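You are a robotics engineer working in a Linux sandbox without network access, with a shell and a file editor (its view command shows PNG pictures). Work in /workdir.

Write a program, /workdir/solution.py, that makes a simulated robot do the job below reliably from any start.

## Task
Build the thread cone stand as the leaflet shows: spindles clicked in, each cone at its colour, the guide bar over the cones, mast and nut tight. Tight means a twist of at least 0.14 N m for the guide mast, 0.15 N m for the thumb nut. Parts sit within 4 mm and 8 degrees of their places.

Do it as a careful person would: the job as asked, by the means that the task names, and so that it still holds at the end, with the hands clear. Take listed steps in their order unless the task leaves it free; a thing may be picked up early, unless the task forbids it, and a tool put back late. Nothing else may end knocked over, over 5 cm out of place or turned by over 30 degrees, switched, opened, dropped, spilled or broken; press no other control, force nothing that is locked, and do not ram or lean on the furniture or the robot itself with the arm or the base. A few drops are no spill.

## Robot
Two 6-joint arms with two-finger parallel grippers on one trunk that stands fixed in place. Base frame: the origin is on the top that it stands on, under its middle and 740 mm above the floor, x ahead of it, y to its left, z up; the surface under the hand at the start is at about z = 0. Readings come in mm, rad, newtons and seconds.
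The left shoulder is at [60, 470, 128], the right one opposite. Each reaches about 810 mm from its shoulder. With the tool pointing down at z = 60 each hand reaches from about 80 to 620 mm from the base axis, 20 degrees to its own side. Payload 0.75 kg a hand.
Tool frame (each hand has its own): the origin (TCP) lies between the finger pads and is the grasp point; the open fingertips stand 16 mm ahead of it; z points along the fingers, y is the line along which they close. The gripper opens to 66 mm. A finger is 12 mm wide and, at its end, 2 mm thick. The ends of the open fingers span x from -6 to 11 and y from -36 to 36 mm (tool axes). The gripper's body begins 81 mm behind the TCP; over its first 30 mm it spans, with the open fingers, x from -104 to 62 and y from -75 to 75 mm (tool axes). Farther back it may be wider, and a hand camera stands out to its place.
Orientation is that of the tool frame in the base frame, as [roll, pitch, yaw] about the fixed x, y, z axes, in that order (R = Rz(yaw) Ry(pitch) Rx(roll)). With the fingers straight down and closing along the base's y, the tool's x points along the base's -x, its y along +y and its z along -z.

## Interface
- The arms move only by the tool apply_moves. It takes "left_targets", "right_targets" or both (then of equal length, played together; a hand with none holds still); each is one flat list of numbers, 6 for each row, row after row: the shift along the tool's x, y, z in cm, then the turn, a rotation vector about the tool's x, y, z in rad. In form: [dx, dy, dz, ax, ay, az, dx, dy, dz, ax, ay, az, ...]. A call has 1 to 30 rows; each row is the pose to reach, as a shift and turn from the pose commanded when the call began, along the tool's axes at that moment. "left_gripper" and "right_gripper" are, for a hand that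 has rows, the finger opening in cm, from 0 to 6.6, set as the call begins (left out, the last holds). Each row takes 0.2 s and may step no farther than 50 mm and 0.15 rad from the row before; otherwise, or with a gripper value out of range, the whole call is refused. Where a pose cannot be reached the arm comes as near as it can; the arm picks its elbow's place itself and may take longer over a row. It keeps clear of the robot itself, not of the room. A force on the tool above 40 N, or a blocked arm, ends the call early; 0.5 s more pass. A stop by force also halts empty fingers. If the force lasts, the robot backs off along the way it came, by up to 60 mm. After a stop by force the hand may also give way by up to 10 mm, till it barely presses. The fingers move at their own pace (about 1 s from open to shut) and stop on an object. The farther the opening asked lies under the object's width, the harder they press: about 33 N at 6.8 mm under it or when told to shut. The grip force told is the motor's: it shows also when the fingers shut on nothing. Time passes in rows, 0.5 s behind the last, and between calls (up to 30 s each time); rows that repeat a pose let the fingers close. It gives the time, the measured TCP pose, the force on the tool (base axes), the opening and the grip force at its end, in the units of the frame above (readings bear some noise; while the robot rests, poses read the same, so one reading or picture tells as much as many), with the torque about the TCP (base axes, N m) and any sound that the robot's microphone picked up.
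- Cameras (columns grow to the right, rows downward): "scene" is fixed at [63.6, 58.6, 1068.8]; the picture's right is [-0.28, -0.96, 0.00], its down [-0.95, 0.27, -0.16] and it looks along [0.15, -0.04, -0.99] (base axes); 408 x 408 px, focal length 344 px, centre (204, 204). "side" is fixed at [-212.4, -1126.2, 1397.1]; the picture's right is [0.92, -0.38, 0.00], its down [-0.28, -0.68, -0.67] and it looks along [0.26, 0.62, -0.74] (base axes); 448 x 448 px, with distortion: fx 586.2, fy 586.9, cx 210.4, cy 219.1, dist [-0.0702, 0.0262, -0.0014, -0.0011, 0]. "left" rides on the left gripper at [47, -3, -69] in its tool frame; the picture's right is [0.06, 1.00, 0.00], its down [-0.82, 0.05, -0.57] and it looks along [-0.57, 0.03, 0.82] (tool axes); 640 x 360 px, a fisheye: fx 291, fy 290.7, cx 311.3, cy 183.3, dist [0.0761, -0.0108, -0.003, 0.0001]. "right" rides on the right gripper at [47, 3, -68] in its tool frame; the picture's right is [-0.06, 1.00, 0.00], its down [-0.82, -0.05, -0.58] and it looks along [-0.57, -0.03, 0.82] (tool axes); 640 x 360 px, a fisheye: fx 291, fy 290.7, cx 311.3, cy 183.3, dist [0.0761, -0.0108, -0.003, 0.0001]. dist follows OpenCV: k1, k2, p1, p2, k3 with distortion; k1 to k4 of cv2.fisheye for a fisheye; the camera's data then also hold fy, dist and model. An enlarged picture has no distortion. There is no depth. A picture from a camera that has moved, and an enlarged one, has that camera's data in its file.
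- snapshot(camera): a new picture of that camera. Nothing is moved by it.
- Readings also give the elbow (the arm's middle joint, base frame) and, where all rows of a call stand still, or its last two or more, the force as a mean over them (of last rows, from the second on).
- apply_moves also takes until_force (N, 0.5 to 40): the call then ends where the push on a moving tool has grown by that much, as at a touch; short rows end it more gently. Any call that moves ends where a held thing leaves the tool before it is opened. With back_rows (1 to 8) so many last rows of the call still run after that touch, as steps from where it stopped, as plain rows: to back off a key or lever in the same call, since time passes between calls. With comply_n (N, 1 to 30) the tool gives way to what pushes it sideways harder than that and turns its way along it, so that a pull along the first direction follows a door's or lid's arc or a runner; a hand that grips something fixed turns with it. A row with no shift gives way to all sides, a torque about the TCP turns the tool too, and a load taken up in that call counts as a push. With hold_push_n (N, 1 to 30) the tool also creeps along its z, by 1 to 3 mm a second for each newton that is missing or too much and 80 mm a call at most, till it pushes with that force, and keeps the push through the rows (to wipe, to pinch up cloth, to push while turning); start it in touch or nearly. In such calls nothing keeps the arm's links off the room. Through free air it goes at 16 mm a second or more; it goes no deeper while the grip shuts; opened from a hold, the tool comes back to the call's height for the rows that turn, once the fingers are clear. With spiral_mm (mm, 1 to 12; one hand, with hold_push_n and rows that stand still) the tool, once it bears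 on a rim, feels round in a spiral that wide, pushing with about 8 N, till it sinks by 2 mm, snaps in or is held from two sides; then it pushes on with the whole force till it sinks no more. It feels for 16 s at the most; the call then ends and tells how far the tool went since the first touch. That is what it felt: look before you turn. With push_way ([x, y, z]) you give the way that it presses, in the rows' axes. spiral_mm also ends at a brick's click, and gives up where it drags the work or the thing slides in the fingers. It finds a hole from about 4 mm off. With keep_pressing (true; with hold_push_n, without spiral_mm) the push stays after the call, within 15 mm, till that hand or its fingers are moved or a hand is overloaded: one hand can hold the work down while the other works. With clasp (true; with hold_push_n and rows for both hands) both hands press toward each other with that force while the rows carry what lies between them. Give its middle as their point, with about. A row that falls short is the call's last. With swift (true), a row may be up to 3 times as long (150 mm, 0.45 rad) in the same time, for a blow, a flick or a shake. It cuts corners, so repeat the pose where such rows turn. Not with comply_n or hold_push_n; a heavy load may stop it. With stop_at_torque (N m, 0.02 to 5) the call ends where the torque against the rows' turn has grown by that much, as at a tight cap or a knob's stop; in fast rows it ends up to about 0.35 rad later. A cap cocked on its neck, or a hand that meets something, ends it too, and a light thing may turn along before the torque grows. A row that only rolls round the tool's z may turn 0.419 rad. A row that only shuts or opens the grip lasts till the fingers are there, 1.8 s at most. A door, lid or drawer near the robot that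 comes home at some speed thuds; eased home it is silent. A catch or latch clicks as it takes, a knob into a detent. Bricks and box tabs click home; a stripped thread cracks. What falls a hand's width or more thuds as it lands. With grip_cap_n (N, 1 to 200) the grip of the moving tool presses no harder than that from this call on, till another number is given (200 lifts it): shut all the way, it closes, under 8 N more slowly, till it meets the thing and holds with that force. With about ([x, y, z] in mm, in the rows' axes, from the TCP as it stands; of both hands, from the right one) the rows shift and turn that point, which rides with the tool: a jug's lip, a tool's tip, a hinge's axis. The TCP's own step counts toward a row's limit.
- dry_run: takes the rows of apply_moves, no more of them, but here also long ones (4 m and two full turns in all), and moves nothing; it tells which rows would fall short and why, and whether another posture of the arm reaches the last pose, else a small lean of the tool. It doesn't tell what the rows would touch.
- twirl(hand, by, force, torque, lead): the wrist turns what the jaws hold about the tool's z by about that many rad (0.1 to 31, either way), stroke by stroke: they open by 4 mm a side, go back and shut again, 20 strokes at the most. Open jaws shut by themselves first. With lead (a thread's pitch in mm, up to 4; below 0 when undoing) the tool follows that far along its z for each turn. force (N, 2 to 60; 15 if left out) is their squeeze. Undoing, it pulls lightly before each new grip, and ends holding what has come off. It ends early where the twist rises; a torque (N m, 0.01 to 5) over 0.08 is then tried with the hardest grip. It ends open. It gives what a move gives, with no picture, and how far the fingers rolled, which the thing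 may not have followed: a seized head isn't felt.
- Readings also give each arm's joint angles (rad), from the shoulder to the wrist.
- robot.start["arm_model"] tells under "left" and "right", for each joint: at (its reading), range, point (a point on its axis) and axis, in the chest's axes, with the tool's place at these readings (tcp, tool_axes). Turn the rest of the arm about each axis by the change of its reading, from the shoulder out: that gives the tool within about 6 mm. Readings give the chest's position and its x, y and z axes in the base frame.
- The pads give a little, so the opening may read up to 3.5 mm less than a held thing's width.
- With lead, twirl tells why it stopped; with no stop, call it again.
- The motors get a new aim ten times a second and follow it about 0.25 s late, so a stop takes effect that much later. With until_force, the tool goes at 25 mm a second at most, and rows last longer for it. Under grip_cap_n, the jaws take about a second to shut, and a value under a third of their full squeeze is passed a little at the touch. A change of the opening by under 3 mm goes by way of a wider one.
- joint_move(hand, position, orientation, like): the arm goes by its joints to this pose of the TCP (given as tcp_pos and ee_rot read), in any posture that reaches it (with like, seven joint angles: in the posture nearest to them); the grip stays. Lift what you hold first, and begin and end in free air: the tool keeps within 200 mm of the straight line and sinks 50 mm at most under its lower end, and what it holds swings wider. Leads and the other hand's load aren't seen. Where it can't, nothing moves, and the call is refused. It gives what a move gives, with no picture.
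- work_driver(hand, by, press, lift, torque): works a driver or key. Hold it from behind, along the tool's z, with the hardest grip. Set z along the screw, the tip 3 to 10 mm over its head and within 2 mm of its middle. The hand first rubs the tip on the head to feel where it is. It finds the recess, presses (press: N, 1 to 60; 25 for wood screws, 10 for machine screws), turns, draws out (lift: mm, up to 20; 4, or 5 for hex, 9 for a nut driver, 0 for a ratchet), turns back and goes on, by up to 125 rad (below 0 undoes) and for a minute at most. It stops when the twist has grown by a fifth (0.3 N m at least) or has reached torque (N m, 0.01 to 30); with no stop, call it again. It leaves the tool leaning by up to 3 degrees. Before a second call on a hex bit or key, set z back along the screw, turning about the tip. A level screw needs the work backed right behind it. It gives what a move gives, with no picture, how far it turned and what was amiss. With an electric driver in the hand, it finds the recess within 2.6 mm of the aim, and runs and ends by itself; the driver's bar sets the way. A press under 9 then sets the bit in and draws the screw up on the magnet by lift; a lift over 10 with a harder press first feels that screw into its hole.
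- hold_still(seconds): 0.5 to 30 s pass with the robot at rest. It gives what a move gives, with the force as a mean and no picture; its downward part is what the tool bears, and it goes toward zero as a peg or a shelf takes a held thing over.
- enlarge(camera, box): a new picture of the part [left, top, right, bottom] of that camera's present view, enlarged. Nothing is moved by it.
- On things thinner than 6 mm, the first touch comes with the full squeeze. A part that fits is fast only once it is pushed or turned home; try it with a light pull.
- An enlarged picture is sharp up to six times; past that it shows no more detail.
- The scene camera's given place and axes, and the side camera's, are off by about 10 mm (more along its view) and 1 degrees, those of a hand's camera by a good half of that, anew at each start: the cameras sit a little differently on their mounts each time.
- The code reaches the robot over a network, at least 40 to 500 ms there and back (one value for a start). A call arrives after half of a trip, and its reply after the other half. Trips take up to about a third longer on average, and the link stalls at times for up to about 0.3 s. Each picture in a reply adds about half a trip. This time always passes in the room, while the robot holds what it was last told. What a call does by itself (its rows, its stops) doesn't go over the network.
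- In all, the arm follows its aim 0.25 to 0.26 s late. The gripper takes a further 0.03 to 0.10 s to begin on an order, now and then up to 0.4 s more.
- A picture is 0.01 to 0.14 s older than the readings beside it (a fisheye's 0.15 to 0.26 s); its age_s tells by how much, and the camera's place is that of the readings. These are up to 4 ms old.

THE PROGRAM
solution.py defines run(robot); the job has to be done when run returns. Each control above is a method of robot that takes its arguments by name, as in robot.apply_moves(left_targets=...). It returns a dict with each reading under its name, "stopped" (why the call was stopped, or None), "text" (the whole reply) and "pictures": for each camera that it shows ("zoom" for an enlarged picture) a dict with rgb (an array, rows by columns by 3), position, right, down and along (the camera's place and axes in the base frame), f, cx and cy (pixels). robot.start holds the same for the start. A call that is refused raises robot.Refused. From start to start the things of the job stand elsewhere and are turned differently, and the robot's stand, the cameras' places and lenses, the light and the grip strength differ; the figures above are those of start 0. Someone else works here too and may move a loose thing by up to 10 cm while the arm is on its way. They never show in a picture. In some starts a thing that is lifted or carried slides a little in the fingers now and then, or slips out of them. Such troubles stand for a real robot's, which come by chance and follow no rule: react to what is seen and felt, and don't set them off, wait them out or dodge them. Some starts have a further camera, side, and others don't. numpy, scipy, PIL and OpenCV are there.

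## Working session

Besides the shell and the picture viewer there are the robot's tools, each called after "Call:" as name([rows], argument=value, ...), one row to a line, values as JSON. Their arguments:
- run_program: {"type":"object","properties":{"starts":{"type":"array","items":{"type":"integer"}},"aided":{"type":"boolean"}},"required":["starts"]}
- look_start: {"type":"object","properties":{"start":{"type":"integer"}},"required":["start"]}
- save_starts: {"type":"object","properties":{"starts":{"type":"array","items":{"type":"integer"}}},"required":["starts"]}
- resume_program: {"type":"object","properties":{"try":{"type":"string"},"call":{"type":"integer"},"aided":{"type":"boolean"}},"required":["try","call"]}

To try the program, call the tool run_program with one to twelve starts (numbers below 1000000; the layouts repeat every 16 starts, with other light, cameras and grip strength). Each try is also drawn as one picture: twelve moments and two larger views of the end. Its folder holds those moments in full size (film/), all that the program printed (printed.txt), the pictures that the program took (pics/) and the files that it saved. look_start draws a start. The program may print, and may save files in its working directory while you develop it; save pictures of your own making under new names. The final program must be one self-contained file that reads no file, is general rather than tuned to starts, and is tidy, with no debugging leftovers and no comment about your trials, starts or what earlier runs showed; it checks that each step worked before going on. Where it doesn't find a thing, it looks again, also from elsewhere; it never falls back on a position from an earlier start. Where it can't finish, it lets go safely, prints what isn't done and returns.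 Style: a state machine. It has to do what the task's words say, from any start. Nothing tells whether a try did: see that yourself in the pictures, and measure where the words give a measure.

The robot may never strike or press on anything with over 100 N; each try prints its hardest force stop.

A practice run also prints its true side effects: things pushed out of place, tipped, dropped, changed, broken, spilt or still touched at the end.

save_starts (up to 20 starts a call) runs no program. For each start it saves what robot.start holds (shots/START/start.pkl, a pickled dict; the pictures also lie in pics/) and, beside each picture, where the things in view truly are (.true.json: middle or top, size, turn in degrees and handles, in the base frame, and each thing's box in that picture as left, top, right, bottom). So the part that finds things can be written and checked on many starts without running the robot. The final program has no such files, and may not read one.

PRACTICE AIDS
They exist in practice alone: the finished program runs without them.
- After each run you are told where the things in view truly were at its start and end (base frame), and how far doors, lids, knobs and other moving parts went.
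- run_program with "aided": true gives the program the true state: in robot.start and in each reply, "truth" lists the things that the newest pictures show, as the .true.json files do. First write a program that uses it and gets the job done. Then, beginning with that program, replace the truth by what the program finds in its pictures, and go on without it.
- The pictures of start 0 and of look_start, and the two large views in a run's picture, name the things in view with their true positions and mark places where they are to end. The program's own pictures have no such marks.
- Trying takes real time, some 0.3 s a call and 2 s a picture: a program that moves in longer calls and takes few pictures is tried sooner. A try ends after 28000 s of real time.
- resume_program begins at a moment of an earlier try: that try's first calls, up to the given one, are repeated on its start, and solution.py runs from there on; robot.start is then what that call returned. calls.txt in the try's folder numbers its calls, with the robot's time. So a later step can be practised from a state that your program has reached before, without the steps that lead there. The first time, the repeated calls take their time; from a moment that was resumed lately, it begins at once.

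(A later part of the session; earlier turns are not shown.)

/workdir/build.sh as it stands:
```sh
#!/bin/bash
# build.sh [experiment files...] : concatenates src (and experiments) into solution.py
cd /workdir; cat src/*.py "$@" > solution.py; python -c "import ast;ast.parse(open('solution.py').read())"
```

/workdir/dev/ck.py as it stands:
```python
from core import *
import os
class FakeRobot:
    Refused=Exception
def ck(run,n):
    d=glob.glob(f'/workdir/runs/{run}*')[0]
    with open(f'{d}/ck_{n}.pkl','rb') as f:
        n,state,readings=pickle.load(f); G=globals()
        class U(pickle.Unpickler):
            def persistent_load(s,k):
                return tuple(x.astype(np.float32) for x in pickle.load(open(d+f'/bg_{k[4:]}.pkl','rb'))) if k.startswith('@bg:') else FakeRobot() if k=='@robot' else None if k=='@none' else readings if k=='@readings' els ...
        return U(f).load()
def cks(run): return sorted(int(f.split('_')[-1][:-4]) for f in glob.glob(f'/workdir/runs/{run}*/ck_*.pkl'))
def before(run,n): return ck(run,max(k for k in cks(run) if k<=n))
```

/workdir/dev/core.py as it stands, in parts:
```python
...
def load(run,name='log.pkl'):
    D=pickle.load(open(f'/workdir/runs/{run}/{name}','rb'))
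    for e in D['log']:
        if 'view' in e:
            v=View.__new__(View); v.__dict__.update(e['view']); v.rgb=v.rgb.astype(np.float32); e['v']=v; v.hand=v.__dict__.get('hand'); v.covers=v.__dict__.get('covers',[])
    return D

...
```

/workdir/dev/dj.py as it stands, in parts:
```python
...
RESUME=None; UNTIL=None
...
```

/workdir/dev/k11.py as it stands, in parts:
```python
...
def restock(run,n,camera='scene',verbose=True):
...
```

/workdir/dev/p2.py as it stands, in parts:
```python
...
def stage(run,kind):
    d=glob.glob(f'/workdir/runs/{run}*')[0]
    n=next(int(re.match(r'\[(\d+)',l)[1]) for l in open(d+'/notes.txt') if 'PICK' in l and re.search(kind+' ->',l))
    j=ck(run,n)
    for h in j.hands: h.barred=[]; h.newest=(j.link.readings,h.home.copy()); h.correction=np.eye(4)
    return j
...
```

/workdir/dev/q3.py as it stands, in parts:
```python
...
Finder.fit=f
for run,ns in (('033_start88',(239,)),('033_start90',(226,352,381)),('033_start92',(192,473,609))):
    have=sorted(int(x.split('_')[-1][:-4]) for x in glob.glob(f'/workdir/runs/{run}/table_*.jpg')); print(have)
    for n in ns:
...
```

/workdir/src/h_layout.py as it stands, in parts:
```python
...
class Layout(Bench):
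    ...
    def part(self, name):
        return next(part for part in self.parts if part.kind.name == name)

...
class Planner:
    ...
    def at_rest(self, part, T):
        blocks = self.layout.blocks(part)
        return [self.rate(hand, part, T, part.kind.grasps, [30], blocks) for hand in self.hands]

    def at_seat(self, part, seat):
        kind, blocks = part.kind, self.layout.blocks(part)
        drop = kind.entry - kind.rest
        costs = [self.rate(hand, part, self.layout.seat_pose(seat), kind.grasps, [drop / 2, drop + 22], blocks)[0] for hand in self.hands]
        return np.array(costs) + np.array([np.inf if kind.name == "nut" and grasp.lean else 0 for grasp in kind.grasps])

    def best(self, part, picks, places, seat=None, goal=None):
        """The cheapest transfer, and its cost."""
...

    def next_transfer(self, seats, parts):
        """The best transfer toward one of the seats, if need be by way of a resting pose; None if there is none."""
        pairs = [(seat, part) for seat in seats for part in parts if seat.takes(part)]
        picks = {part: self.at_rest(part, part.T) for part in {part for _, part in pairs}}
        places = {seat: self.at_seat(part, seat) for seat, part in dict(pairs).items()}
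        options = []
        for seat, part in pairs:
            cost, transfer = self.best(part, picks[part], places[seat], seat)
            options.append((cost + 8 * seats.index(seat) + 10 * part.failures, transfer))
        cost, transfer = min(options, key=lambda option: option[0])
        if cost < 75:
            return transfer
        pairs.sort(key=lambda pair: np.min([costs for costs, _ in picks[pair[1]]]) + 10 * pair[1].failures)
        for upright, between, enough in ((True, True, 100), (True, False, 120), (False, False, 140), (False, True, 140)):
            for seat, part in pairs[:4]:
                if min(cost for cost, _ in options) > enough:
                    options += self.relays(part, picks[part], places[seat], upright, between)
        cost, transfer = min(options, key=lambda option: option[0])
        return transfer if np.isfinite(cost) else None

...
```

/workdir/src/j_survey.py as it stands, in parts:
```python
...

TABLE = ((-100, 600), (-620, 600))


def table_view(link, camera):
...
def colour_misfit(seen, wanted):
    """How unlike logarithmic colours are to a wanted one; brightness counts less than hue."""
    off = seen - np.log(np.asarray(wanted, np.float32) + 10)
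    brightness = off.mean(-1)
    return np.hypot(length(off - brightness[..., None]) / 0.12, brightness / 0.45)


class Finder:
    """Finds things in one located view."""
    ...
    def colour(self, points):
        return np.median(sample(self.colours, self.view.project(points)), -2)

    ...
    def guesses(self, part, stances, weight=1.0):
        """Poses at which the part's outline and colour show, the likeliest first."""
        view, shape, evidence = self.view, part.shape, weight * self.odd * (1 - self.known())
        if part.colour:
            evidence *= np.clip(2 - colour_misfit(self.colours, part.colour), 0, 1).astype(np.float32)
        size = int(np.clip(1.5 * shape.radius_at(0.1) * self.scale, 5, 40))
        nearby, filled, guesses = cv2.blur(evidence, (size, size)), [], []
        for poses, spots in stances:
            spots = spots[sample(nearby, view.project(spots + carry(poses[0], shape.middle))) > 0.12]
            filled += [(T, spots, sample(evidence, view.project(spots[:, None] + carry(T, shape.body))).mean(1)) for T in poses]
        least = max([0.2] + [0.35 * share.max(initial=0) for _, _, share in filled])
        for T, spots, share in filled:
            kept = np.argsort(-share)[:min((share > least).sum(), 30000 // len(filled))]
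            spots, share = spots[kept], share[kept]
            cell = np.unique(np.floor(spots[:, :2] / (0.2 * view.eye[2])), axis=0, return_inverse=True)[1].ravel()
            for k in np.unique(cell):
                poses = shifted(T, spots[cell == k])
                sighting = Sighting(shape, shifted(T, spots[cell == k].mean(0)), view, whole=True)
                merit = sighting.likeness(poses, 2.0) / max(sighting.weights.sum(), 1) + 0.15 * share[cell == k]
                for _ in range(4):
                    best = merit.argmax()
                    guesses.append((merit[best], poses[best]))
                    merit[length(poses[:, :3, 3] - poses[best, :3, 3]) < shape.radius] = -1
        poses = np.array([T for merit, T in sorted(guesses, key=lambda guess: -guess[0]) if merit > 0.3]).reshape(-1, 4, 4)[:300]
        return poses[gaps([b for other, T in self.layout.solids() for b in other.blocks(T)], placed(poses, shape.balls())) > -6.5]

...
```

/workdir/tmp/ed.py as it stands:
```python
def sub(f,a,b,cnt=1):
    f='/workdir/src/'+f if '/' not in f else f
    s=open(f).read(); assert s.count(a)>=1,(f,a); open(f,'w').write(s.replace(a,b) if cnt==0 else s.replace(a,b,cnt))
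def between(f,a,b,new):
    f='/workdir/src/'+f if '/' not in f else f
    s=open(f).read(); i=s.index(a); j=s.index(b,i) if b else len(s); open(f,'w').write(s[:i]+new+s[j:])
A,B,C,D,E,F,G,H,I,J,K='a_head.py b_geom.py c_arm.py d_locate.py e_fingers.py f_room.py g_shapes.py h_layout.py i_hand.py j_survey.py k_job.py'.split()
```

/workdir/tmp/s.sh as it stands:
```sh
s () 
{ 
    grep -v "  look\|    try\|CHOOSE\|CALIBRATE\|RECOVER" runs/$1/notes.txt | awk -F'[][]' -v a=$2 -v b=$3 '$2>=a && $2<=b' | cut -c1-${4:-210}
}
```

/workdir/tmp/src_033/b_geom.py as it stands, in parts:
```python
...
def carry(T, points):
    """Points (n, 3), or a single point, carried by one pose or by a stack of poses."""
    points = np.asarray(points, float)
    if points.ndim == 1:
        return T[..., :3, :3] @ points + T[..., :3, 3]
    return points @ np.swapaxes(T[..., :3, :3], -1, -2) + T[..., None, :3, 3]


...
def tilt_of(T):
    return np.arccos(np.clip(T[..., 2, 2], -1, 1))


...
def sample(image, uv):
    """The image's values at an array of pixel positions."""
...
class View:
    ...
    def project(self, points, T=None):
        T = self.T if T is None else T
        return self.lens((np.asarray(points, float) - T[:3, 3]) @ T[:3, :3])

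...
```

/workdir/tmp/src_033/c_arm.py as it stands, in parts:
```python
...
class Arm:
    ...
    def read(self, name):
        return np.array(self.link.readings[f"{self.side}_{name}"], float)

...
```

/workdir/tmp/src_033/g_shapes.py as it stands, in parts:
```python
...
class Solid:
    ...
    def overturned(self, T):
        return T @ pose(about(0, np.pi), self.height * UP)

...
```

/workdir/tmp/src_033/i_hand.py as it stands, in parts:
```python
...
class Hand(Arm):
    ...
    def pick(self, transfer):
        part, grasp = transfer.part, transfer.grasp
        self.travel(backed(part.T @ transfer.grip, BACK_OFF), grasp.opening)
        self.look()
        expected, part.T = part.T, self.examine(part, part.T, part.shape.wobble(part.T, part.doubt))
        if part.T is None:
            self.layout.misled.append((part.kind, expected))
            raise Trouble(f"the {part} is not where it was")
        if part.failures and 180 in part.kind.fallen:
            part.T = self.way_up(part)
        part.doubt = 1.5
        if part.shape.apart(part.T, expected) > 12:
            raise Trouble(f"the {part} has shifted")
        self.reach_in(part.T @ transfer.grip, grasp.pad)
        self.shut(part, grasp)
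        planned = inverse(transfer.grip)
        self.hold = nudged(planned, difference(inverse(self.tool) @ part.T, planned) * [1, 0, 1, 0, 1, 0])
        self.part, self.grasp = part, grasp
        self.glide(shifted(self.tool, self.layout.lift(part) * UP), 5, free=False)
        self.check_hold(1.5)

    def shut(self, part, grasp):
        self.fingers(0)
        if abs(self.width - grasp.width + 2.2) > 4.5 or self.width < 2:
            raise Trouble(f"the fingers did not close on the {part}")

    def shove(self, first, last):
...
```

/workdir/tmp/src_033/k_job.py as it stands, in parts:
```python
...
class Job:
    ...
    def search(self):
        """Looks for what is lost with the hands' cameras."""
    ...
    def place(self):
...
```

View /workdir/tmp/a.png

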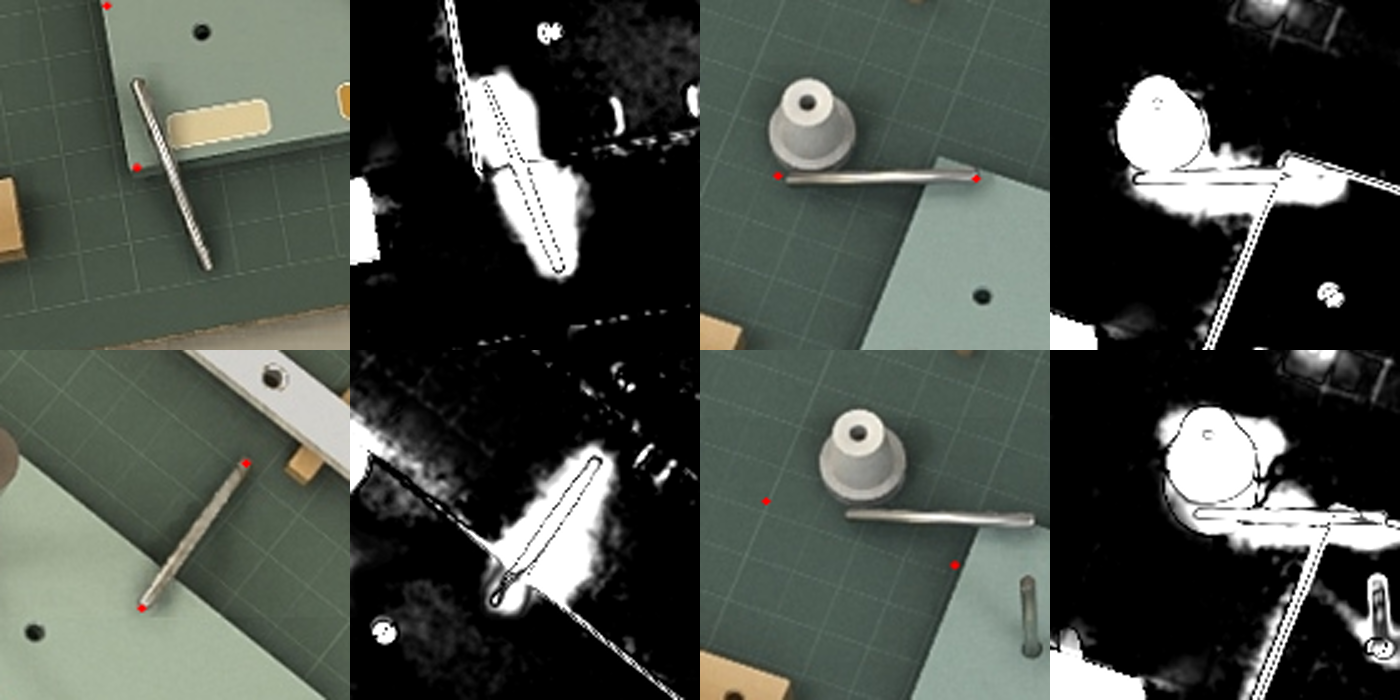

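```bash
cd /workdir/dev; cat > q6.py <<'E'
from k11 import *
f0=Finder.fit
def f(self,part,T):
    r=f0(self,part,T)
    if not part.colour and tilt_of(r[1])>1 and r[0]>.3:
        c=self.colour(carry(r[1],part.shape.body)); print('      ',part,'%.2f'%r[0],carry(r[1],part.shape.middle).round(),(np.exp(c)-10).round(),'misfit %.1f'%colour_misfit(c,(125,120,100)))
    return r
Finder.fit=f
for run,n in (('033_start88',237),('033_start90',225),('033_start92',194),('033_start92',473),('033_start92',543),('033_start92',609)):
    restock(run,n,verbose=False)
import re
for d in sorted(glob.glob('/workdir/runs/03[23]*')):
    t=open(d+'/notes.txt').read(); m=re.search(r'\[(\d+)\] DROPPED (mast|spindle)',t)
    if m and d[-2:] not in('88','90','92'):
        n=min(k for k in (int(x.split('_')[-1][:-4]) for x in glob.glob(d+'/table_*.jpg')) if k>int(m[1]))
        try: restock(d[-11:],n,verbose=False)
        except Exception as e: print(d,repr(e))
E
OMP_NUM_THREADS=1 timeout 550 python q6.py
```

```text
       spindle 0.46 [268.  83.  21.] [75. 83. 67.] misfit 1.2
       spindle 0.41 [268.  88.  21.] [103. 109.  92.] misfit 0.7
       spindle 0.41 [268.  88.  21.] [104. 110.  92.] misfit 0.7
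       spindle 0.37 [236.  86.  21.] [55. 67. 54.] misfit 1.9
       spindle 0.35 [237.  82.  21.] [72. 88. 71.] misfit 1.6
       spindle 0.32 [237.  76.  21.] [60. 73. 59.] misfit 1.8
       spindle 0.34 [240.  87.   7.] [55. 66. 54.] misfit 1.9
       spindle 0.54 [308. 102.  25.] [121. 135. 113.] misfit 1.0
033_start88 237 3.6s [('spindle', ([308.0, 102.0, 25.0], 68))]
       spindle 0.33 [252.  59.  21.] [ 98. 111.  92.] misfit 1.1
       spindle 0.47 [292.  80.  21.] [130. 127. 106.] misfit 0.2
       spindle 0.44 [ 147. -564.    3.] [41. 42. 38.] misfit 2.2
       spindle 0.35 [250.  58.  25.] [ 87. 100.  83.] misfit 1.2
       spindle 0.38 [287. 103.  13.] [67. 79. 64.] misfit 1.5
       spindle 0.42 [291. 103.  13.] [63. 71. 59.] misfit 1.6
       spindle 0.43 [279. 103.  12.] [58. 69. 57.] misfit 1.8
       spindle 0.36 [249.  61.  26.] [56. 67. 54.] misfit 1.8
033_start90 225 4.5s [('spindle', ([292.0, 80.0, 21.0], 76))]
       spindle 0.35 [ -12. -619.    3.] [83. 82. 67.] misfit 0.8
       spindle 0.55 [ 332. -176.   21.] [108. 110.  93.] misfit 0.5
       spindle 0.52 [ 332. -177.   20.] [109. 111.  93.] misfit 0.4
       spindle 0.55 [ 332. -177.   21.] [116. 117.  99.] misfit 0.4
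       spindle 0.34 [ -25. -603.    3.] [44. 44. 38.] misfit 2.0
       spindle 0.35 [ -25. -603.    3.] [50. 50. 45.] misfit 1.8
       spindle 0.32 [ -13. -618.    3.] [123. 123. 106.] misfit 0.4
       spindle 0.35 [ -25. -603.    2.] [45. 45. 38.] misfit 2.0
033_start92 194 4.4s [('spindle', ([332.0, -177.0, 21.0], 106))]
       spindle 0.54 [ 345. -118.   12.] [57. 66. 54.] misfit 1.8
       spindle 0.52 [ 343. -120.   21.] [55. 64. 53.] misfit 1.8
       spindle 0.51 [ 343. -120.   21.] [55. 64. 53.] misfit 1.8
       spindle 0.37 [ -26. -602.    3.] [46. 46. 40.] misfit 1.9
       spindle 0.35 [ -13. -619.    3.] [66. 66. 59.] misfit 1.3
       spindle 0.45 [ -26. -599.    3.] [40. 39. 33.] misfit 2.2
       spindle 0.47 [ -26. -599.    4.] [40. 39. 33.] misfit 2.2
       spindle 0.44 [ -12. -618.    2.] [51. 50. 40.] misfit 1.8
033_start92 473 3.7s []
       spindle 0.39 [ 262. -361.   14.] [60. 72. 58.] misfit 1.7
       spindle 0.51 [ 263. -321.   12.] [62. 74. 60.] misfit 1.7
       spindle 0.52 [ 252. -322.   11.] [60. 71. 59.] misfit 1.7
       spindle 0.34 [ -25. -603.    3.] [42. 42. 36.] misfit 2.1
       spindle 0.51 [ 252. -322.   11.] [60. 71. 59.] misfit 1.7
       spindle 0.44 [ -26. -600.    3.] [40. 40. 34.] misfit 2.2
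       spindle 0.35 [ -13. -619.    3.] [76. 73. 61.] misfit 1.0
       spindle 0.35 [ -25. -603.    2.] [42. 41. 36.] misfit 2.1
       spindle 0.35 [ -13. -618.    3.] [98. 97. 81.] misfit 0.5
033_start92 543 3.6s []
       spindle 0.39 [ 146. -258.   12.] [112. 110.  87.] misfit 0.3
033_start92 609 1.4s []
032_start74 75 3.7s [('mast', ([390.0, 92.0, 93.0], 0))]
       spindle 0.37 [ 298. -195.   20.] [42. 50. 41.] misfit 2.2
       spindle 0.40 [367.  70.  21.] [51. 61. 49.] misfit 2.0
       spindle 0.44 [367.  76.  21.] [51. 62. 49.] misfit 2.0
       spindle 0.35 [ 324. -189.   28.] [48. 57. 45.] misfit 2.0
       spindle 0.33 [ 323. -190.   21.] [62. 73. 58.] misfit 1.6
       spindle 0.32 [ 319. -190.   28.] [42. 50. 41.] misfit 2.2
       spindle 0.41 [366.  73.  26.] [51. 62. 49.] misfit 2.0
       spindle 0.38 [ 299. -194.   12.] [43. 52. 42.] misfit 2.2
032_start78 194 3.4s [('spindle', None)]
032_start79 61 3.7s [('mast', ([414.0, 115.0, 93.0], 0))]
032_start81 87 3.5s [('mast', ([365.0, 311.0, 94.0], 0))]
032_start82 245 1.6s [('spindle', ([217.0, 315.0, 52.0], 2))]
032_start83 69 3.3s [('mast', ([434.0, 154.0, 93.0], 0))]
033_start85 69 4.0s [('mast', ([435.0, 144.0, 93.0], 0))]
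       spindle 0.48 [276.  17.  28.] [ 95. 106.  90.] misfit 1.1
       spindle 0.42 [281.  19.  29.] [106. 115.  95.] misfit 0.8
       spindle 0.49 [277.  18.  27.] [ 96. 106.  90.] misfit 1.0
       spindle 0.60 [  57. -587.    3.] [27. 25. 19.] misfit 2.9
       spindle 0.60 [  57. -587.    3.] [27. 25. 19.] misfit 2.9
       spindle 0.59 [  57. -587.    3.] [27. 25. 19.] misfit 2.9
       spindle 0.41 [ -14. -620.    3.] [38. 36. 31.] misfit 2.3
       spindle 0.54 [288.  70.  25.] [53. 61. 49.] misfit 1.8
033_start87 242 3.4s [('spindle', ([57.0, -587.0, 3.0], 89))]
033_start91 69 3.6s [('mast', ([366.0, 29.0, 93.0], 0))]
033_start93 70 3.5s [('mast', ([379.0, 76.0, 93.0], 0))]
```

```bash
cd /workdir/tmp; cat > e12.py <<'E'
from ed import *
sub(J,"""        if part.colour:
            score -= 0.2 * max(colour_misfit(self.colour(carry(T, shape.body)), part.colour) - 0.6, 0)
        else:
            score -= max(0.35 - sample(self.odd, self.view.project(carry(T, shape.body))).mean(), 0)
""","""        if part.colour or tilt_of(T) > 1:
            score -= 0.2 * max(colour_misfit(self.colour(carry(T, shape.body)), part.colour or LYING_METAL) - 0.6, 0)
""")
sub(J,"""TABLE = ((-100, 600), (-620, 600))
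""","""TABLE = ((-100, 600), (-620, 600))
LYING_METAL = (115, 117, 98)
""")
sub(H,"""        picks = {part: self.at_rest(part, part.T) for part in {part for _, part in pairs}}
        places = {seat: self.at_seat(part, seat) for seat, part in dict(pairs).items()}
""","""        places = {seat: self.at_seat(part, seat) for seat, part in dict(pairs).items()}
        for part in parts:
            if part.kind.name == "spindle" and tilt_of(part.T) > 1:
                part.T = self.easier_end(part, np.min(list(places.values()), 0))
        picks = {part: self.at_rest(part, part.T) for part in parts}
""")
sub(H,"""    def next_transfer(self""","""    def easier_end(self, part, places):
        \"\"\"The pose of a part whose ends are alike, with that end as its top by which it is easier to place.\"\"\"
        return min((part.T, part.shape.overturned(part.T)), key=lambda T: self.best(part, self.at_rest(part, T), places)[0])

    def next_transfer(self""")
sub(I,"""        self.shut(part, grasp)
        planned = inverse""","""        self.shut(part, grasp)
        planned = inverse""")
sub(I,"""        if abs(self.width - grasp.width + 2.2) > 4.5 or self.width < 2:
            raise Trouble""","""        if abs(self.width - grasp.width + 2.2) > 4.5 or self.width < 2:
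            self.layout.misled.append((part.kind, part.T))
            raise Trouble""")
E
python e12.py; cd ..; sed -n 120,200p dev/dj.py; for s in 88 90 92; do ls runs/033_start$s/ck_* | sed 's/.*ck_//; s/.pkl//' | sort -n | awk '$1>165 && $1<240' | tr '\n' ' '; echo; done
```

```text
RESUME=None; UNTIL=None
def run(robot):
    global JOB
    if RESUME: JOB,state=restore('/workdir/runs/'+RESUME,robot)
    else: JOB=Job(Counter(robot)); state=JOB.begin
    t0=time.time()
    def wrap(name):
        f=getattr(Job,name)
        def g(self):
            STATE[0]=name; checkpoint(self,g); t=self.transfer
            if UNTIL and UNTIL(self,name): return None
            note(name.upper(),'t=%.0f'%self.link.readings['time_s'],'real %.0f'%(time.time()-t0),f"{t.hand.side} {t.part} -> {t.seat} h={t.grasp.height} lean={np.degrees(t.grasp.lean):.0f}" if name=='pick' else '')
            try: return f(self)
            except Trouble as e: note('TROUBLE',e); raise
            except Exception as e: note('ERROR',traceback.format_exc()); raise
        g.__name__=name; setattr(Job,name,g)
    for name in('begin','survey','search','calibrate','choose','free_up','pick','set_down','place','let_go','inspect','straighten','fasten','recover','carry_on','put_away','finish','give_up'):
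        if hasattr(Job,name): wrap(name)
    try: JOB.run(getattr(JOB,state.__name__))
    finally:
        pickle.dump([slim(v) for v in LOG],open('views.pkl','wb'))
        print('calls',JOB.link.robot.n,'real %.0f'%(time.time()-t0),'done',sum(s.done for s in JOB.layout.seats),'troubles',JOB.troubles)
168 177 179 181 191 204 206 208 220 223 225 237 
168 179 181 183 204 208 210 225 235 
171 174 176 194 213 226 228 230 
```

```bash
cd /workdir; cat > dev/yr.py <<'E'

# practice only: resume at whichever checkpoint has the start's time
_run=run
def run(robot):
    global RESUME,UNTIL
    for c in CANDIDATES:
        with open('/workdir/runs/'+c,'rb') as f: n,state,readings=pickle.load(f)
        if abs(readings['time_s']-robot.start['time_s'])<3: RESUME=c
    assert RESUME
    UNTIL=lambda job,name: all(s.done for s in job.layout.seats if s.kind.name=='spindle') or job.troubles>11
    _run(robot)
CANDIDATES=['033_start88/ck_225.pkl','033_start90/ck_210.pkl','033_start92/ck_176.pkl']
E
./build.sh dev/dj.py dev/yr.py; sed -n '225p' runs/033_start88/calls.txt; sed -n '210p' runs/033_start90/calls.txt; sed -n '176p' runs/033_start92/calls.txt
```

```text
225 549.9 s apply_moves
210 427.9 s apply_moves
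176 384.5 s apply_moves
```

Call:
resume_program(try="033_start88", call=225)

```text
start 88: the program ran to its end; ended at 1143 s after 193 calls; force stops 0; side effects: none; picture: runs/034_start88/film.png
truly, at the start (base frame, mm): cone adapter middle [192.0, 242.0, 22.0], turned 37.0 degrees; cone adapter middle [120.0, 32.0, 17.0], turned -35.0 degrees; cone adapter middle [456.0, 225.0, 26.0], turned 64.0 degrees; cone adapter middle [322.0, 237.0, 26.0], turned 7.0 degrees; overlocker cone middle [308.0, -424.0, 50.0], turned -70.0 degrees; overlocker cone middle [356.0, -339.0, 50.0], turned -69.0 degrees; overlocker cone middle [240.0, -272.0, 50.0], turned -136.0 degrees; overlocker cone middle [350.0, -265.0, 50.0], turned -90.0 degrees; thread guide bar middle [455.0, -50.0, 24.0], turned -90.0 degrees; steel spindle middle [260.0, 312.0, 53.0], turned -90.0 degrees; steel spindle middle [260.0, 267.0, 53.0], turned -90.0 degrees; steel spindle middle [260.0, 222.0, 53.0], turned -90.0 degrees; steel spindle middle [260.0, 177.0, 53.0], turned -90.0 degrees; guide mast middle [440.0, 150.0, 93.0], turned -90.0 degrees; thumb nut middle [469.0, -238.0, 17.0], turned 47.0 degrees; cone stand base middle [320.0, -40.0, 23.0], turned -90.0 degrees
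truly, at the end (base frame, mm): cone adapter middle [192.0, 242.0, 22.0], turned 37.0 degrees; cone adapter middle [120.0, 32.0, 17.0], turned -35.0 degrees; cone adapter middle [456.0, 225.0, 26.0], turned 64.0 degrees; cone adapter middle [322.0, 237.0, 26.0], turned 7.0 degrees; overlocker cone middle [308.0, -424.0, 50.0], turned -70.0 degrees; overlocker cone middle [356.0, -339.0, 50.0], turned -69.0 degrees; overlocker cone middle [240.0, -272.0, 50.0], turned -136.0 degrees; overlocker cone middle [350.0, -265.0, 50.0], turned -90.0 degrees; thread guide bar middle [455.0, -50.0, 24.0], turned -90.0 degrees; steel spindle middle [264.0, 98.0, 26.0], turned -77.0 degrees; steel spindle middle [320.0, 77.0, 53.0], turned -99.0 degrees; steel spindle middle [320.0, 9.0, 53.0], turned 130.0 degrees; steel spindle middle [320.0, -159.0, 53.0], turned 0.0 degrees; guide mast middle [320.0, -41.0, 109.0], turned -109.0 degrees; thumb nut middle [469.0, -238.0, 17.0], turned 47.0 degrees; red top middle [476.0, 468.0, 32.0], its own corners (two of the hem, then the upper outer ends) [[480.0, 389.0, 1.0], [472.0, 461.0, 1.0], [574.0, 517.0, 1.0], [399.0, 413.0, 1.0]], the middle of its top edge [498.0, 552.0, 5.0], 21% lying open
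pick: the fingers did not close on the spindle
pick: the fingers did not close on the spindle
pick: the fingers did not close on the spindle
pick: the spindle has shifted
free_up: the spindle is not where it was
free_up: no hand gets at the spindle
free_up: no hand gets at the spindle
free_up: no hand gets at the spindle
free_up: no hand gets at the spindle
free_up: no hand gets at the spindle
free_up: no hand gets at the spindle
calls 418 real 399 done 4 troubles 12
```

Call:
resume_program(try="033_start90", call=210)

```text
start 90: the program ran to its end; ended at 886 s after 135 calls; force stops 0; side effects: none; picture: runs/035_start90/film.png
truly, at the start (base frame, mm): cone adapter middle [360.0, 287.0, 26.0], turned 116.0 degrees; cone adapter middle [316.0, 116.0, 26.0], turned 85.0 degrees; cone adapter middle [161.0, 198.0, 26.0], turned -62.0 degrees; cone adapter middle [161.0, 295.0, 26.0], turned -136.0 degrees; overlocker cone middle [200.0, -441.0, 50.0], turned -104.0 degrees; overlocker cone middle [286.0, -469.0, 50.0], turned -56.0 degrees; overlocker cone middle [178.0, -310.0, 50.0], turned 171.0 degrees; overlocker cone middle [315.0, -296.0, 50.0], turned 149.0 degrees; thread guide bar middle [405.0, -100.0, 24.0], turned -90.0 degrees; steel spindle middle [210.0, 262.0, 53.0], turned -90.0 degrees; steel spindle middle [210.0, 217.0, 53.0], turned -90.0 degrees; steel spindle middle [210.0, 172.0, 53.0], turned -90.0 degrees; steel spindle middle [210.0, 127.0, 53.0], turned -90.0 degrees; guide mast middle [390.0, 100.0, 93.0], turned -90.0 degrees; thumb nut middle [362.0, -233.0, 17.0], turned -70.0 degrees; cone stand base middle [270.0, -90.0, 23.0], turned -90.0 degrees
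truly, at the end (base frame, mm): cone adapter middle [360.0, 287.0, 26.0], turned 116.0 degrees; cone adapter middle [317.0, 117.0, 26.0], turned 84.0 degrees; cone adapter middle [161.0, 198.0, 26.0], turned -62.0 degrees; cone adapter middle [161.0, 295.0, 26.0], turned -136.0 degrees; overlocker cone middle [200.0, -441.0, 50.0], turned -104.0 degrees; overlocker cone middle [286.0, -469.0, 50.0], turned -56.0 degrees; overlocker cone middle [178.0, -310.0, 50.0], turned 171.0 degrees; overlocker cone middle [315.0, -296.0, 50.0], turned 149.0 degrees; thread guide bar middle [405.0, -100.0, 24.0], turned -90.0 degrees; steel spindle middle [269.0, 27.0, 53.0], turned -104.0 degrees; steel spindle middle [269.0, -41.0, 53.0], turned 161.0 degrees; steel spindle middle [304.0, 82.0, 23.0], turned 64.0 degrees; steel spindle middle [269.0, -209.0, 53.0], turned 1.0 degrees; guide mast middle [269.0, -91.0, 109.0], turned -120.0 degrees; thumb nut middle [362.0, -233.0, 17.0], turned -70.0 degrees; red top middle [426.0, 418.0, 32.0], its own corners (two of the hem, then the upper outer ends) [[430.0, 339.0, 1.0], [422.0, 411.0, 1.0], [524.0, 467.0, 1.0], [349.0, 363.0, 1.0]], the middle of its top edge [448.0, 502.0, 5.0], 21% lying open
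free_up: no hand gets at the spindle
free_up: no hand gets at the spindle
free_up: no hand gets at the spindle
free_up: no hand gets at the spindle
free_up: no hand gets at the spindle
free_up: no hand gets at the spindle
free_up: no hand gets at the spindle
free_up: no hand gets at the spindle
free_up: no hand gets at the spindle
free_up: no hand gets at the spindle
free_up: no hand gets at the spindle
calls 345 real 377 done 4 troubles 12
```

Call:
resume_program(try="033_start92", call=176)

```text
start 92: the program ran to its end; ended at 910 s after 225 calls; force stops 0; side effects: none; picture: runs/036_start92/film.png
truly, at the start (base frame, mm): cone adapter middle [170.0, 271.0, 26.0], turned -95.0 degrees; cone adapter middle [171.0, -71.0, 26.0], turned 94.0 degrees; cone adapter middle [239.0, 306.0, 26.0], turned -3.0 degrees; cone adapter middle [45.0, 314.0, 17.0], turned -6.0 degrees; overlocker cone middle [202.0, -550.0, 20.0], turned 5.0 degrees; overlocker cone middle [315.0, -472.0, 50.0], turned -132.0 degrees; overlocker cone middle [173.0, -337.0, 50.0], turned -170.0 degrees; overlocker cone middle [334.0, -334.0, 50.0], turned -32.0 degrees; thread guide bar middle [405.0, -100.0, 24.0], turned -90.0 degrees; steel spindle middle [210.0, 262.0, 53.0], turned -90.0 degrees; steel spindle middle [210.0, 217.0, 53.0], turned -90.0 degrees; steel spindle middle [210.0, 172.0, 53.0], turned -90.0 degrees; steel spindle middle [210.0, 127.0, 53.0], turned -90.0 degrees; guide mast middle [390.0, 100.0, 93.0], turned -90.0 degrees; thumb nut middle [431.0, -262.0, 17.0], turned 159.0 degrees; red top middle [426.0, 418.0, 32.0], its own corners (two of the hem, then the upper outer ends) [[430.0, 339.0, 1.0], [422.0, 411.0, 1.0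], [524.0, 467.0, 1.0], [349.0, 363.0, 1.0]], the middle of its top edge [448.0, 502.0, 5.0], 21% lying open
truly, at the end (base frame, mm): cone adapter middle [170.0, 271.0, 26.0], turned -95.0 degrees; cone adapter middle [171.0, -71.0, 26.0], turned 94.0 degrees; cone adapter middle [239.0, 306.0, 26.0], turned -3.0 degrees; cone adapter middle [45.0, 314.0, 17.0], turned -6.0 degrees; overlocker cone middle [202.0, -550.0, 20.0], turned 5.0 degrees; overlocker cone middle [315.0, -472.0, 50.0], turned -132.0 degrees; overlocker cone middle [173.0, -337.0, 50.0], turned -170.0 degrees; overlocker cone middle [334.0, -334.0, 50.0], turned -32.0 degrees; thread guide bar middle [405.0, -100.0, 24.0], turned -90.0 degrees; steel spindle middle [270.0, -41.0, 53.0], turned -40.0 degrees; steel spindle middle [270.0, 27.0, 53.0], turned -100.0 degrees; steel spindle middle [270.0, -209.0, 53.0], turned 19.0 degrees; steel spindle middle [340.0, -164.0, 22.0], turned -30.0 degrees; guide mast middle [270.0, -91.0, 109.0], turned -110.0 degrees; thumb nut middle [431.0, -262.0, 17.0], turned 159.0 degrees; red top middle [426.0, 418.0, 32.0], its own corners (two of the hem, then the upper outer ends) [[430.0, 339.0, 1.0], [422.0, 411.0, 1.0], [524.0, 467.0, 1.0], [349.0, 363.0, 1.0]], the middle of its top edge [448.0, 502.0, 5.0], 21% lying open
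pick: the fingers did not close on the spindle
pick: the fingers did not close on the spindle
pick: the fingers did not close on the spindle
pick: the fingers did not close on the spindle
pick: the fingers did not close on the spindle
pick: the fingers did not close on the spindle
pick: the fingers did not close on the spindle
pick: the fingers did not close on the spindle
pick: the fingers did not close on the spindle
pick: the spindle is not where it was
pick: the spindle is not where it was
calls 401 real 360 done 4 troubles 12
```

```bash
cd /workdir; . tmp/s.sh; s 036_start92 176 420 190 | grep -A60 "PICK.*lean=[^3]" | grep -v "feed\|lower\|click\|INSPECT\|LET_GO\|SURVEY" | head -40; echo; s 034_start88 237 420 190| grep -v "feed\|lower\|click\|INSPECT\|LET_GO\|SURVEY" | tail -52 | head -32; cd dev; N=4 python vw.py 036_start92 'pick.*zoom'
```

```text
[181] PICK t=402 real 24 right spindle -> spindle at -118 mm h=54 lean=45
[187]   fit SPINDLE 0.74 moved [ 1.3  1.9 -0.4] [ 1.1 -1.2 -0. ] at [-58.9 265.   13.1] [-0.7 -1.1] sd [1.01, 1.57, 0.35]
[193]   settle  gl-62.1,261.1,72.0 st-61.3,260.9,71.9 
[194]   shut 4.9 24.5
[197]   fit SPINDLE 0.65 moved [-1.5 -1.5 -0.7] [-1.7  1.2  0. ] at [-59.  263.   43.1] [0.5 0.6] sd [0.12, 0.17, 0.13]
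[197] PLACE t=441 real 44 
[202]   fit SPINDLE 0.59 moved [ 0.3  0.1 -0. ] [ 0.2 -0.2  0. ] at [   1.1 -119.3   47.4] [-0.6  0.3] sd [0.17, 0.07, 0.11]
[208]   reply apply_moves snap 
[213]   fit SPINDLE 0.65 moved [-1.4  0.3 -0.4] [ 1.1 -0.2 -0. ] at [  -2.3 -117.8   12.9] [ 1.  -0.2] sd [1.3, 0.27, 0.17]
[213] PICK t=466 real 69 left spindle -> spindle at +50 mm h=54 lean=30
[219]   fit SPINDLE 0.80 moved [-0.7 -1.3 -0.8] [-0.3  0.1  0. ] at [-61.7 351.4  12.6] [0.5 0.4] sd [1.35, 1.17, 0.64]
[221]   settle  gl-60.5,353.4,72.5 
[222]   shut 4.9 23.8
[224]   fit SPINDLE 0.73 moved [0.9 0.4 0.3] [ 0.6 -0.7  0. ] at [-60.7 352.1  42.6] [-0.7 -0.2] sd [0.15, 0.13, 0.21]
[224] PLACE t=497 real 86 
[227]   fit SPINDLE 0.68 moved [-0.1 -0.4 -1. ] [-0.4  0.2  0. ] at [-3.2 50.  44.5] [0.6 0.1] sd [0.08, 0.18, 0.2]
[235]   reply apply_moves snap 
[239]   fit SPINDLE 0.66 moved [ 0.4 -0.4  0.4] [-0.2 -0.7 -0. ] at [ 0.4 49.5 12.4] [-0.  -0.4] sd [0.11, 1.33, 0.53]
[239] PICK t=518 real 107 left spindle -> spindle at +118 mm h=54 lean=20
[242]   fit SPINDLE 0.80 moved [ 0.8 -0.2 -0.8] [-0.4 -0.9  0. ] at [-59.9 307.4  12.6] [-0.2  0.2] sd [0.88, 1.48, 0.79]
[244]   settle  gl-60.4,307.9,72.7 
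[245]   shut 4.9 23.8
[247]   fit SPINDLE 0.81 moved [ 0.6 -0.1 -0.3] [0.6 0.2 0. ] at [-59.  306.6  43. ] [-0.1 -0.2] sd [0.15, 0.21, 0.36]
[247] PLACE t=533 real 118 
[250]   fit SPINDLE 0.83 moved [-0.1 -0.  -0.2] [ 0.3  0.2 -0. ] at [ -0.3 118.   45.6] [ 0.3 -0.3] sd [0.11, 0.21, 0.3]
[263]   reply apply_moves snap 
[267]   fit SPINDLE 0.78 moved [-0.2 -0.4 -1. ] [-0.6 -0.4 -0. ] at [  0.1 118.   11.4] [ 0.3 -0.8] sd [0.45, 1.16, 0.67]
[267] PICK t=559 real 143 left spindle -> spindle at -50 mm h=44 lean=-45
[271]   fit SPINDLE 0.51 moved [-4.3  4.4 -1.7] [ 1.5 -2.6 -3. ] at [-29.8 157.9  11.1] [52.7  5.2] sd [0.79, 0.19, 0.67]
[274]   settle  gl8.6,164.2,43.8 st8.4,164.2,43.1 
[275]   shut 0.0 19.5
[275] TROUBLE the fingers did not close on the spindle
[279] PICK t=592 real 159 left spindle -> spindle at -50 mm h=44 lean=45
[283]   fit SPINDLE 0.49 moved [ 1.8  0.5 -0.5] [ 0.5 -0.2 -1.3] at [-28.1 158.5  10.6] [52.8  3.8] sd [0.13, 0.09, 0.33]
[286]   settle  gl14.2,162.5,38.7 st14.0,162.4,38.0 
[287]   shut 0.0 17.3
[287] TROUBLE the fingers did not close on the spindle
[290] PICK t=618 real 174 left spindle -> spindle at -50 mm h=44 lean=45
[293]   fit SPINDLE 0.43 moved [ 0.7 -0.5 -1.2] [-0.8  0.4  1.9] at [-27.4 158.1   9.4] [52.7  5.9] sd [0.12, 0.11, 0.31]
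[295]   settle  gl14.3,166.8,37.0 

[305]   shut 0.0 17.8
[305] TROUBLE the fingers did not close on the spindle
[310] PICK t=772 real 155 left spindle -> spindle at -50 mm h=44 lean=60
[315]   fit SPINDLE 0.37 moved [-0.6  1.6 -1. ] [-0.1  0.1 -0.8] at [ 19.4 403.9   6. ] [-57.1   1. ] sd [0.19, 0.16, 0.64]
[315]   fit SPINDLE 0.47 moved [-10.7   0.5  -6.2] [-0.1  1.5 -1.1] at [  9.3 402.7   0.8] [-56.9   1.3] sd [0.3, 0.27, 1.23]
[315] TROUBLE the spindle has shifted
[320] FREE_UP t=804 real 172 
[324]   fit SPINDLE 0.42 moved [ 1.  -0.   0.4] [-0.  -0.3 -0.2] at [ 11.2 402.7   1.3] [-57.    1.6] sd [0.18, 0.45, 1.58]
[328]   MISS [ -0.3   2.9   3.7 -25.9  -1.6  28.1] [ 0.9  5.9 -2.9 -9.8 -3.   2.3 -5.1  2.7 -0.9  1.6 -3.4  2.6]
[328]   settle  gl23.3,410.6,20.8 
[335] FREE_UP t=846 real 199 
[339]   fit SPINDLE 0.25 moved [ 3.9 -0.3 -0.8] [-0.  0. -0.] at [-66.1 401.8   0.4] [-57.    1.5] sd [0.29, 0.54, 1.95]
[339]   fit SPINDLE 0.25 moved [-0.1 -1.4 -5. ] [ 0.   0.7 -0.1] at [-70.1 400.7  -3.7] [-56.9   1.6] sd [0.3, 0.77, 2.83]
[342]   fit SPINDLE 0.25 moved [ 3.7  0.3 -0.1] [ 0.  -0.5  0.2] at [-65.7 402.6   1.1] [-57.    1.4] sd [0.87, 0.5, 2.01]
[342]   fit SPINDLE 0.25 moved [27.4 -0.2 -5.4] [ 0.8 12.   4.2] at [-42.  402.1  -4.1] [-54.5  -2.7] sd [0.93, 1.2, 3.59]
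[342] TROUBLE the spindle is not where it was
[344] SEARCH t=873 real 214 
[346]   stock 10s lost spindle |
[349]   stock 8s lost | spindle:[295.7 351.5 10.2],97
[349] FREE_UP t=893 real 242 
[353]   fit SPINDLE 0.42 moved [ 4.4  3.1 -0.7] [-0.3 -1.  -3.2] at [-24.7 404.9   9.6] [57.  -1.5] sd [0.5, 0.44, 1.57]
[357]   settle  gl-32.9,410.8,19.2 
[361] FREE_UP t=937 real 268 
[364]   fit SPINDLE 0.28 moved [-2.6  2.5  0.1] [0.3 1.5 3.1] at [ 12.8 407.4   9.7] [56.8  1.6] sd [0.15, 0.49, 2.46]
[364]   fit SPINDLE 0.23 moved [-3.6  3.1 -2.1] [ 0.2 -0.4  2.5] at [ 11.7 408.    7.4] [57.  1.] sd [0.26, 1.11, 5.72]
[368]   fit SPINDLE 0.47 moved [-0.1 -1.  -0.3] [0.1 0.3 0.5] at [ 15.8 404.    9.2] [57. -1.] sd [0.23, 0.16, 0.77]
[368] TROUBLE no hand gets at the spindle
[371] FREE_UP t=974 real 291 
[374]   fit SPINDLE 0.19 moved [-3.8  3.2  0.2] [ 0.3 -0.4  2.5] at [ 12.  407.2   9.4] [57.   1.5] sd [0.18, 0.52, 2.48]
[374]   fit SPINDLE 0.16 moved [-0.3 -6.9  0.3] [ 1.3  3.8 11.3] at [ 15.5 397.1   9.5] [55.5 10.3] sd [0.13, 0.68, 3.95]
[378]   fit SPINDLE 0.49 moved [-0.4 -0.1 -1.4] [-0.  -0.2 -0. ] at [ 15.4 403.8   7.9] [57.  -1.1] sd [0.21, 0.15, 0.72]
[378] TROUBLE no hand gets at the spindle
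```

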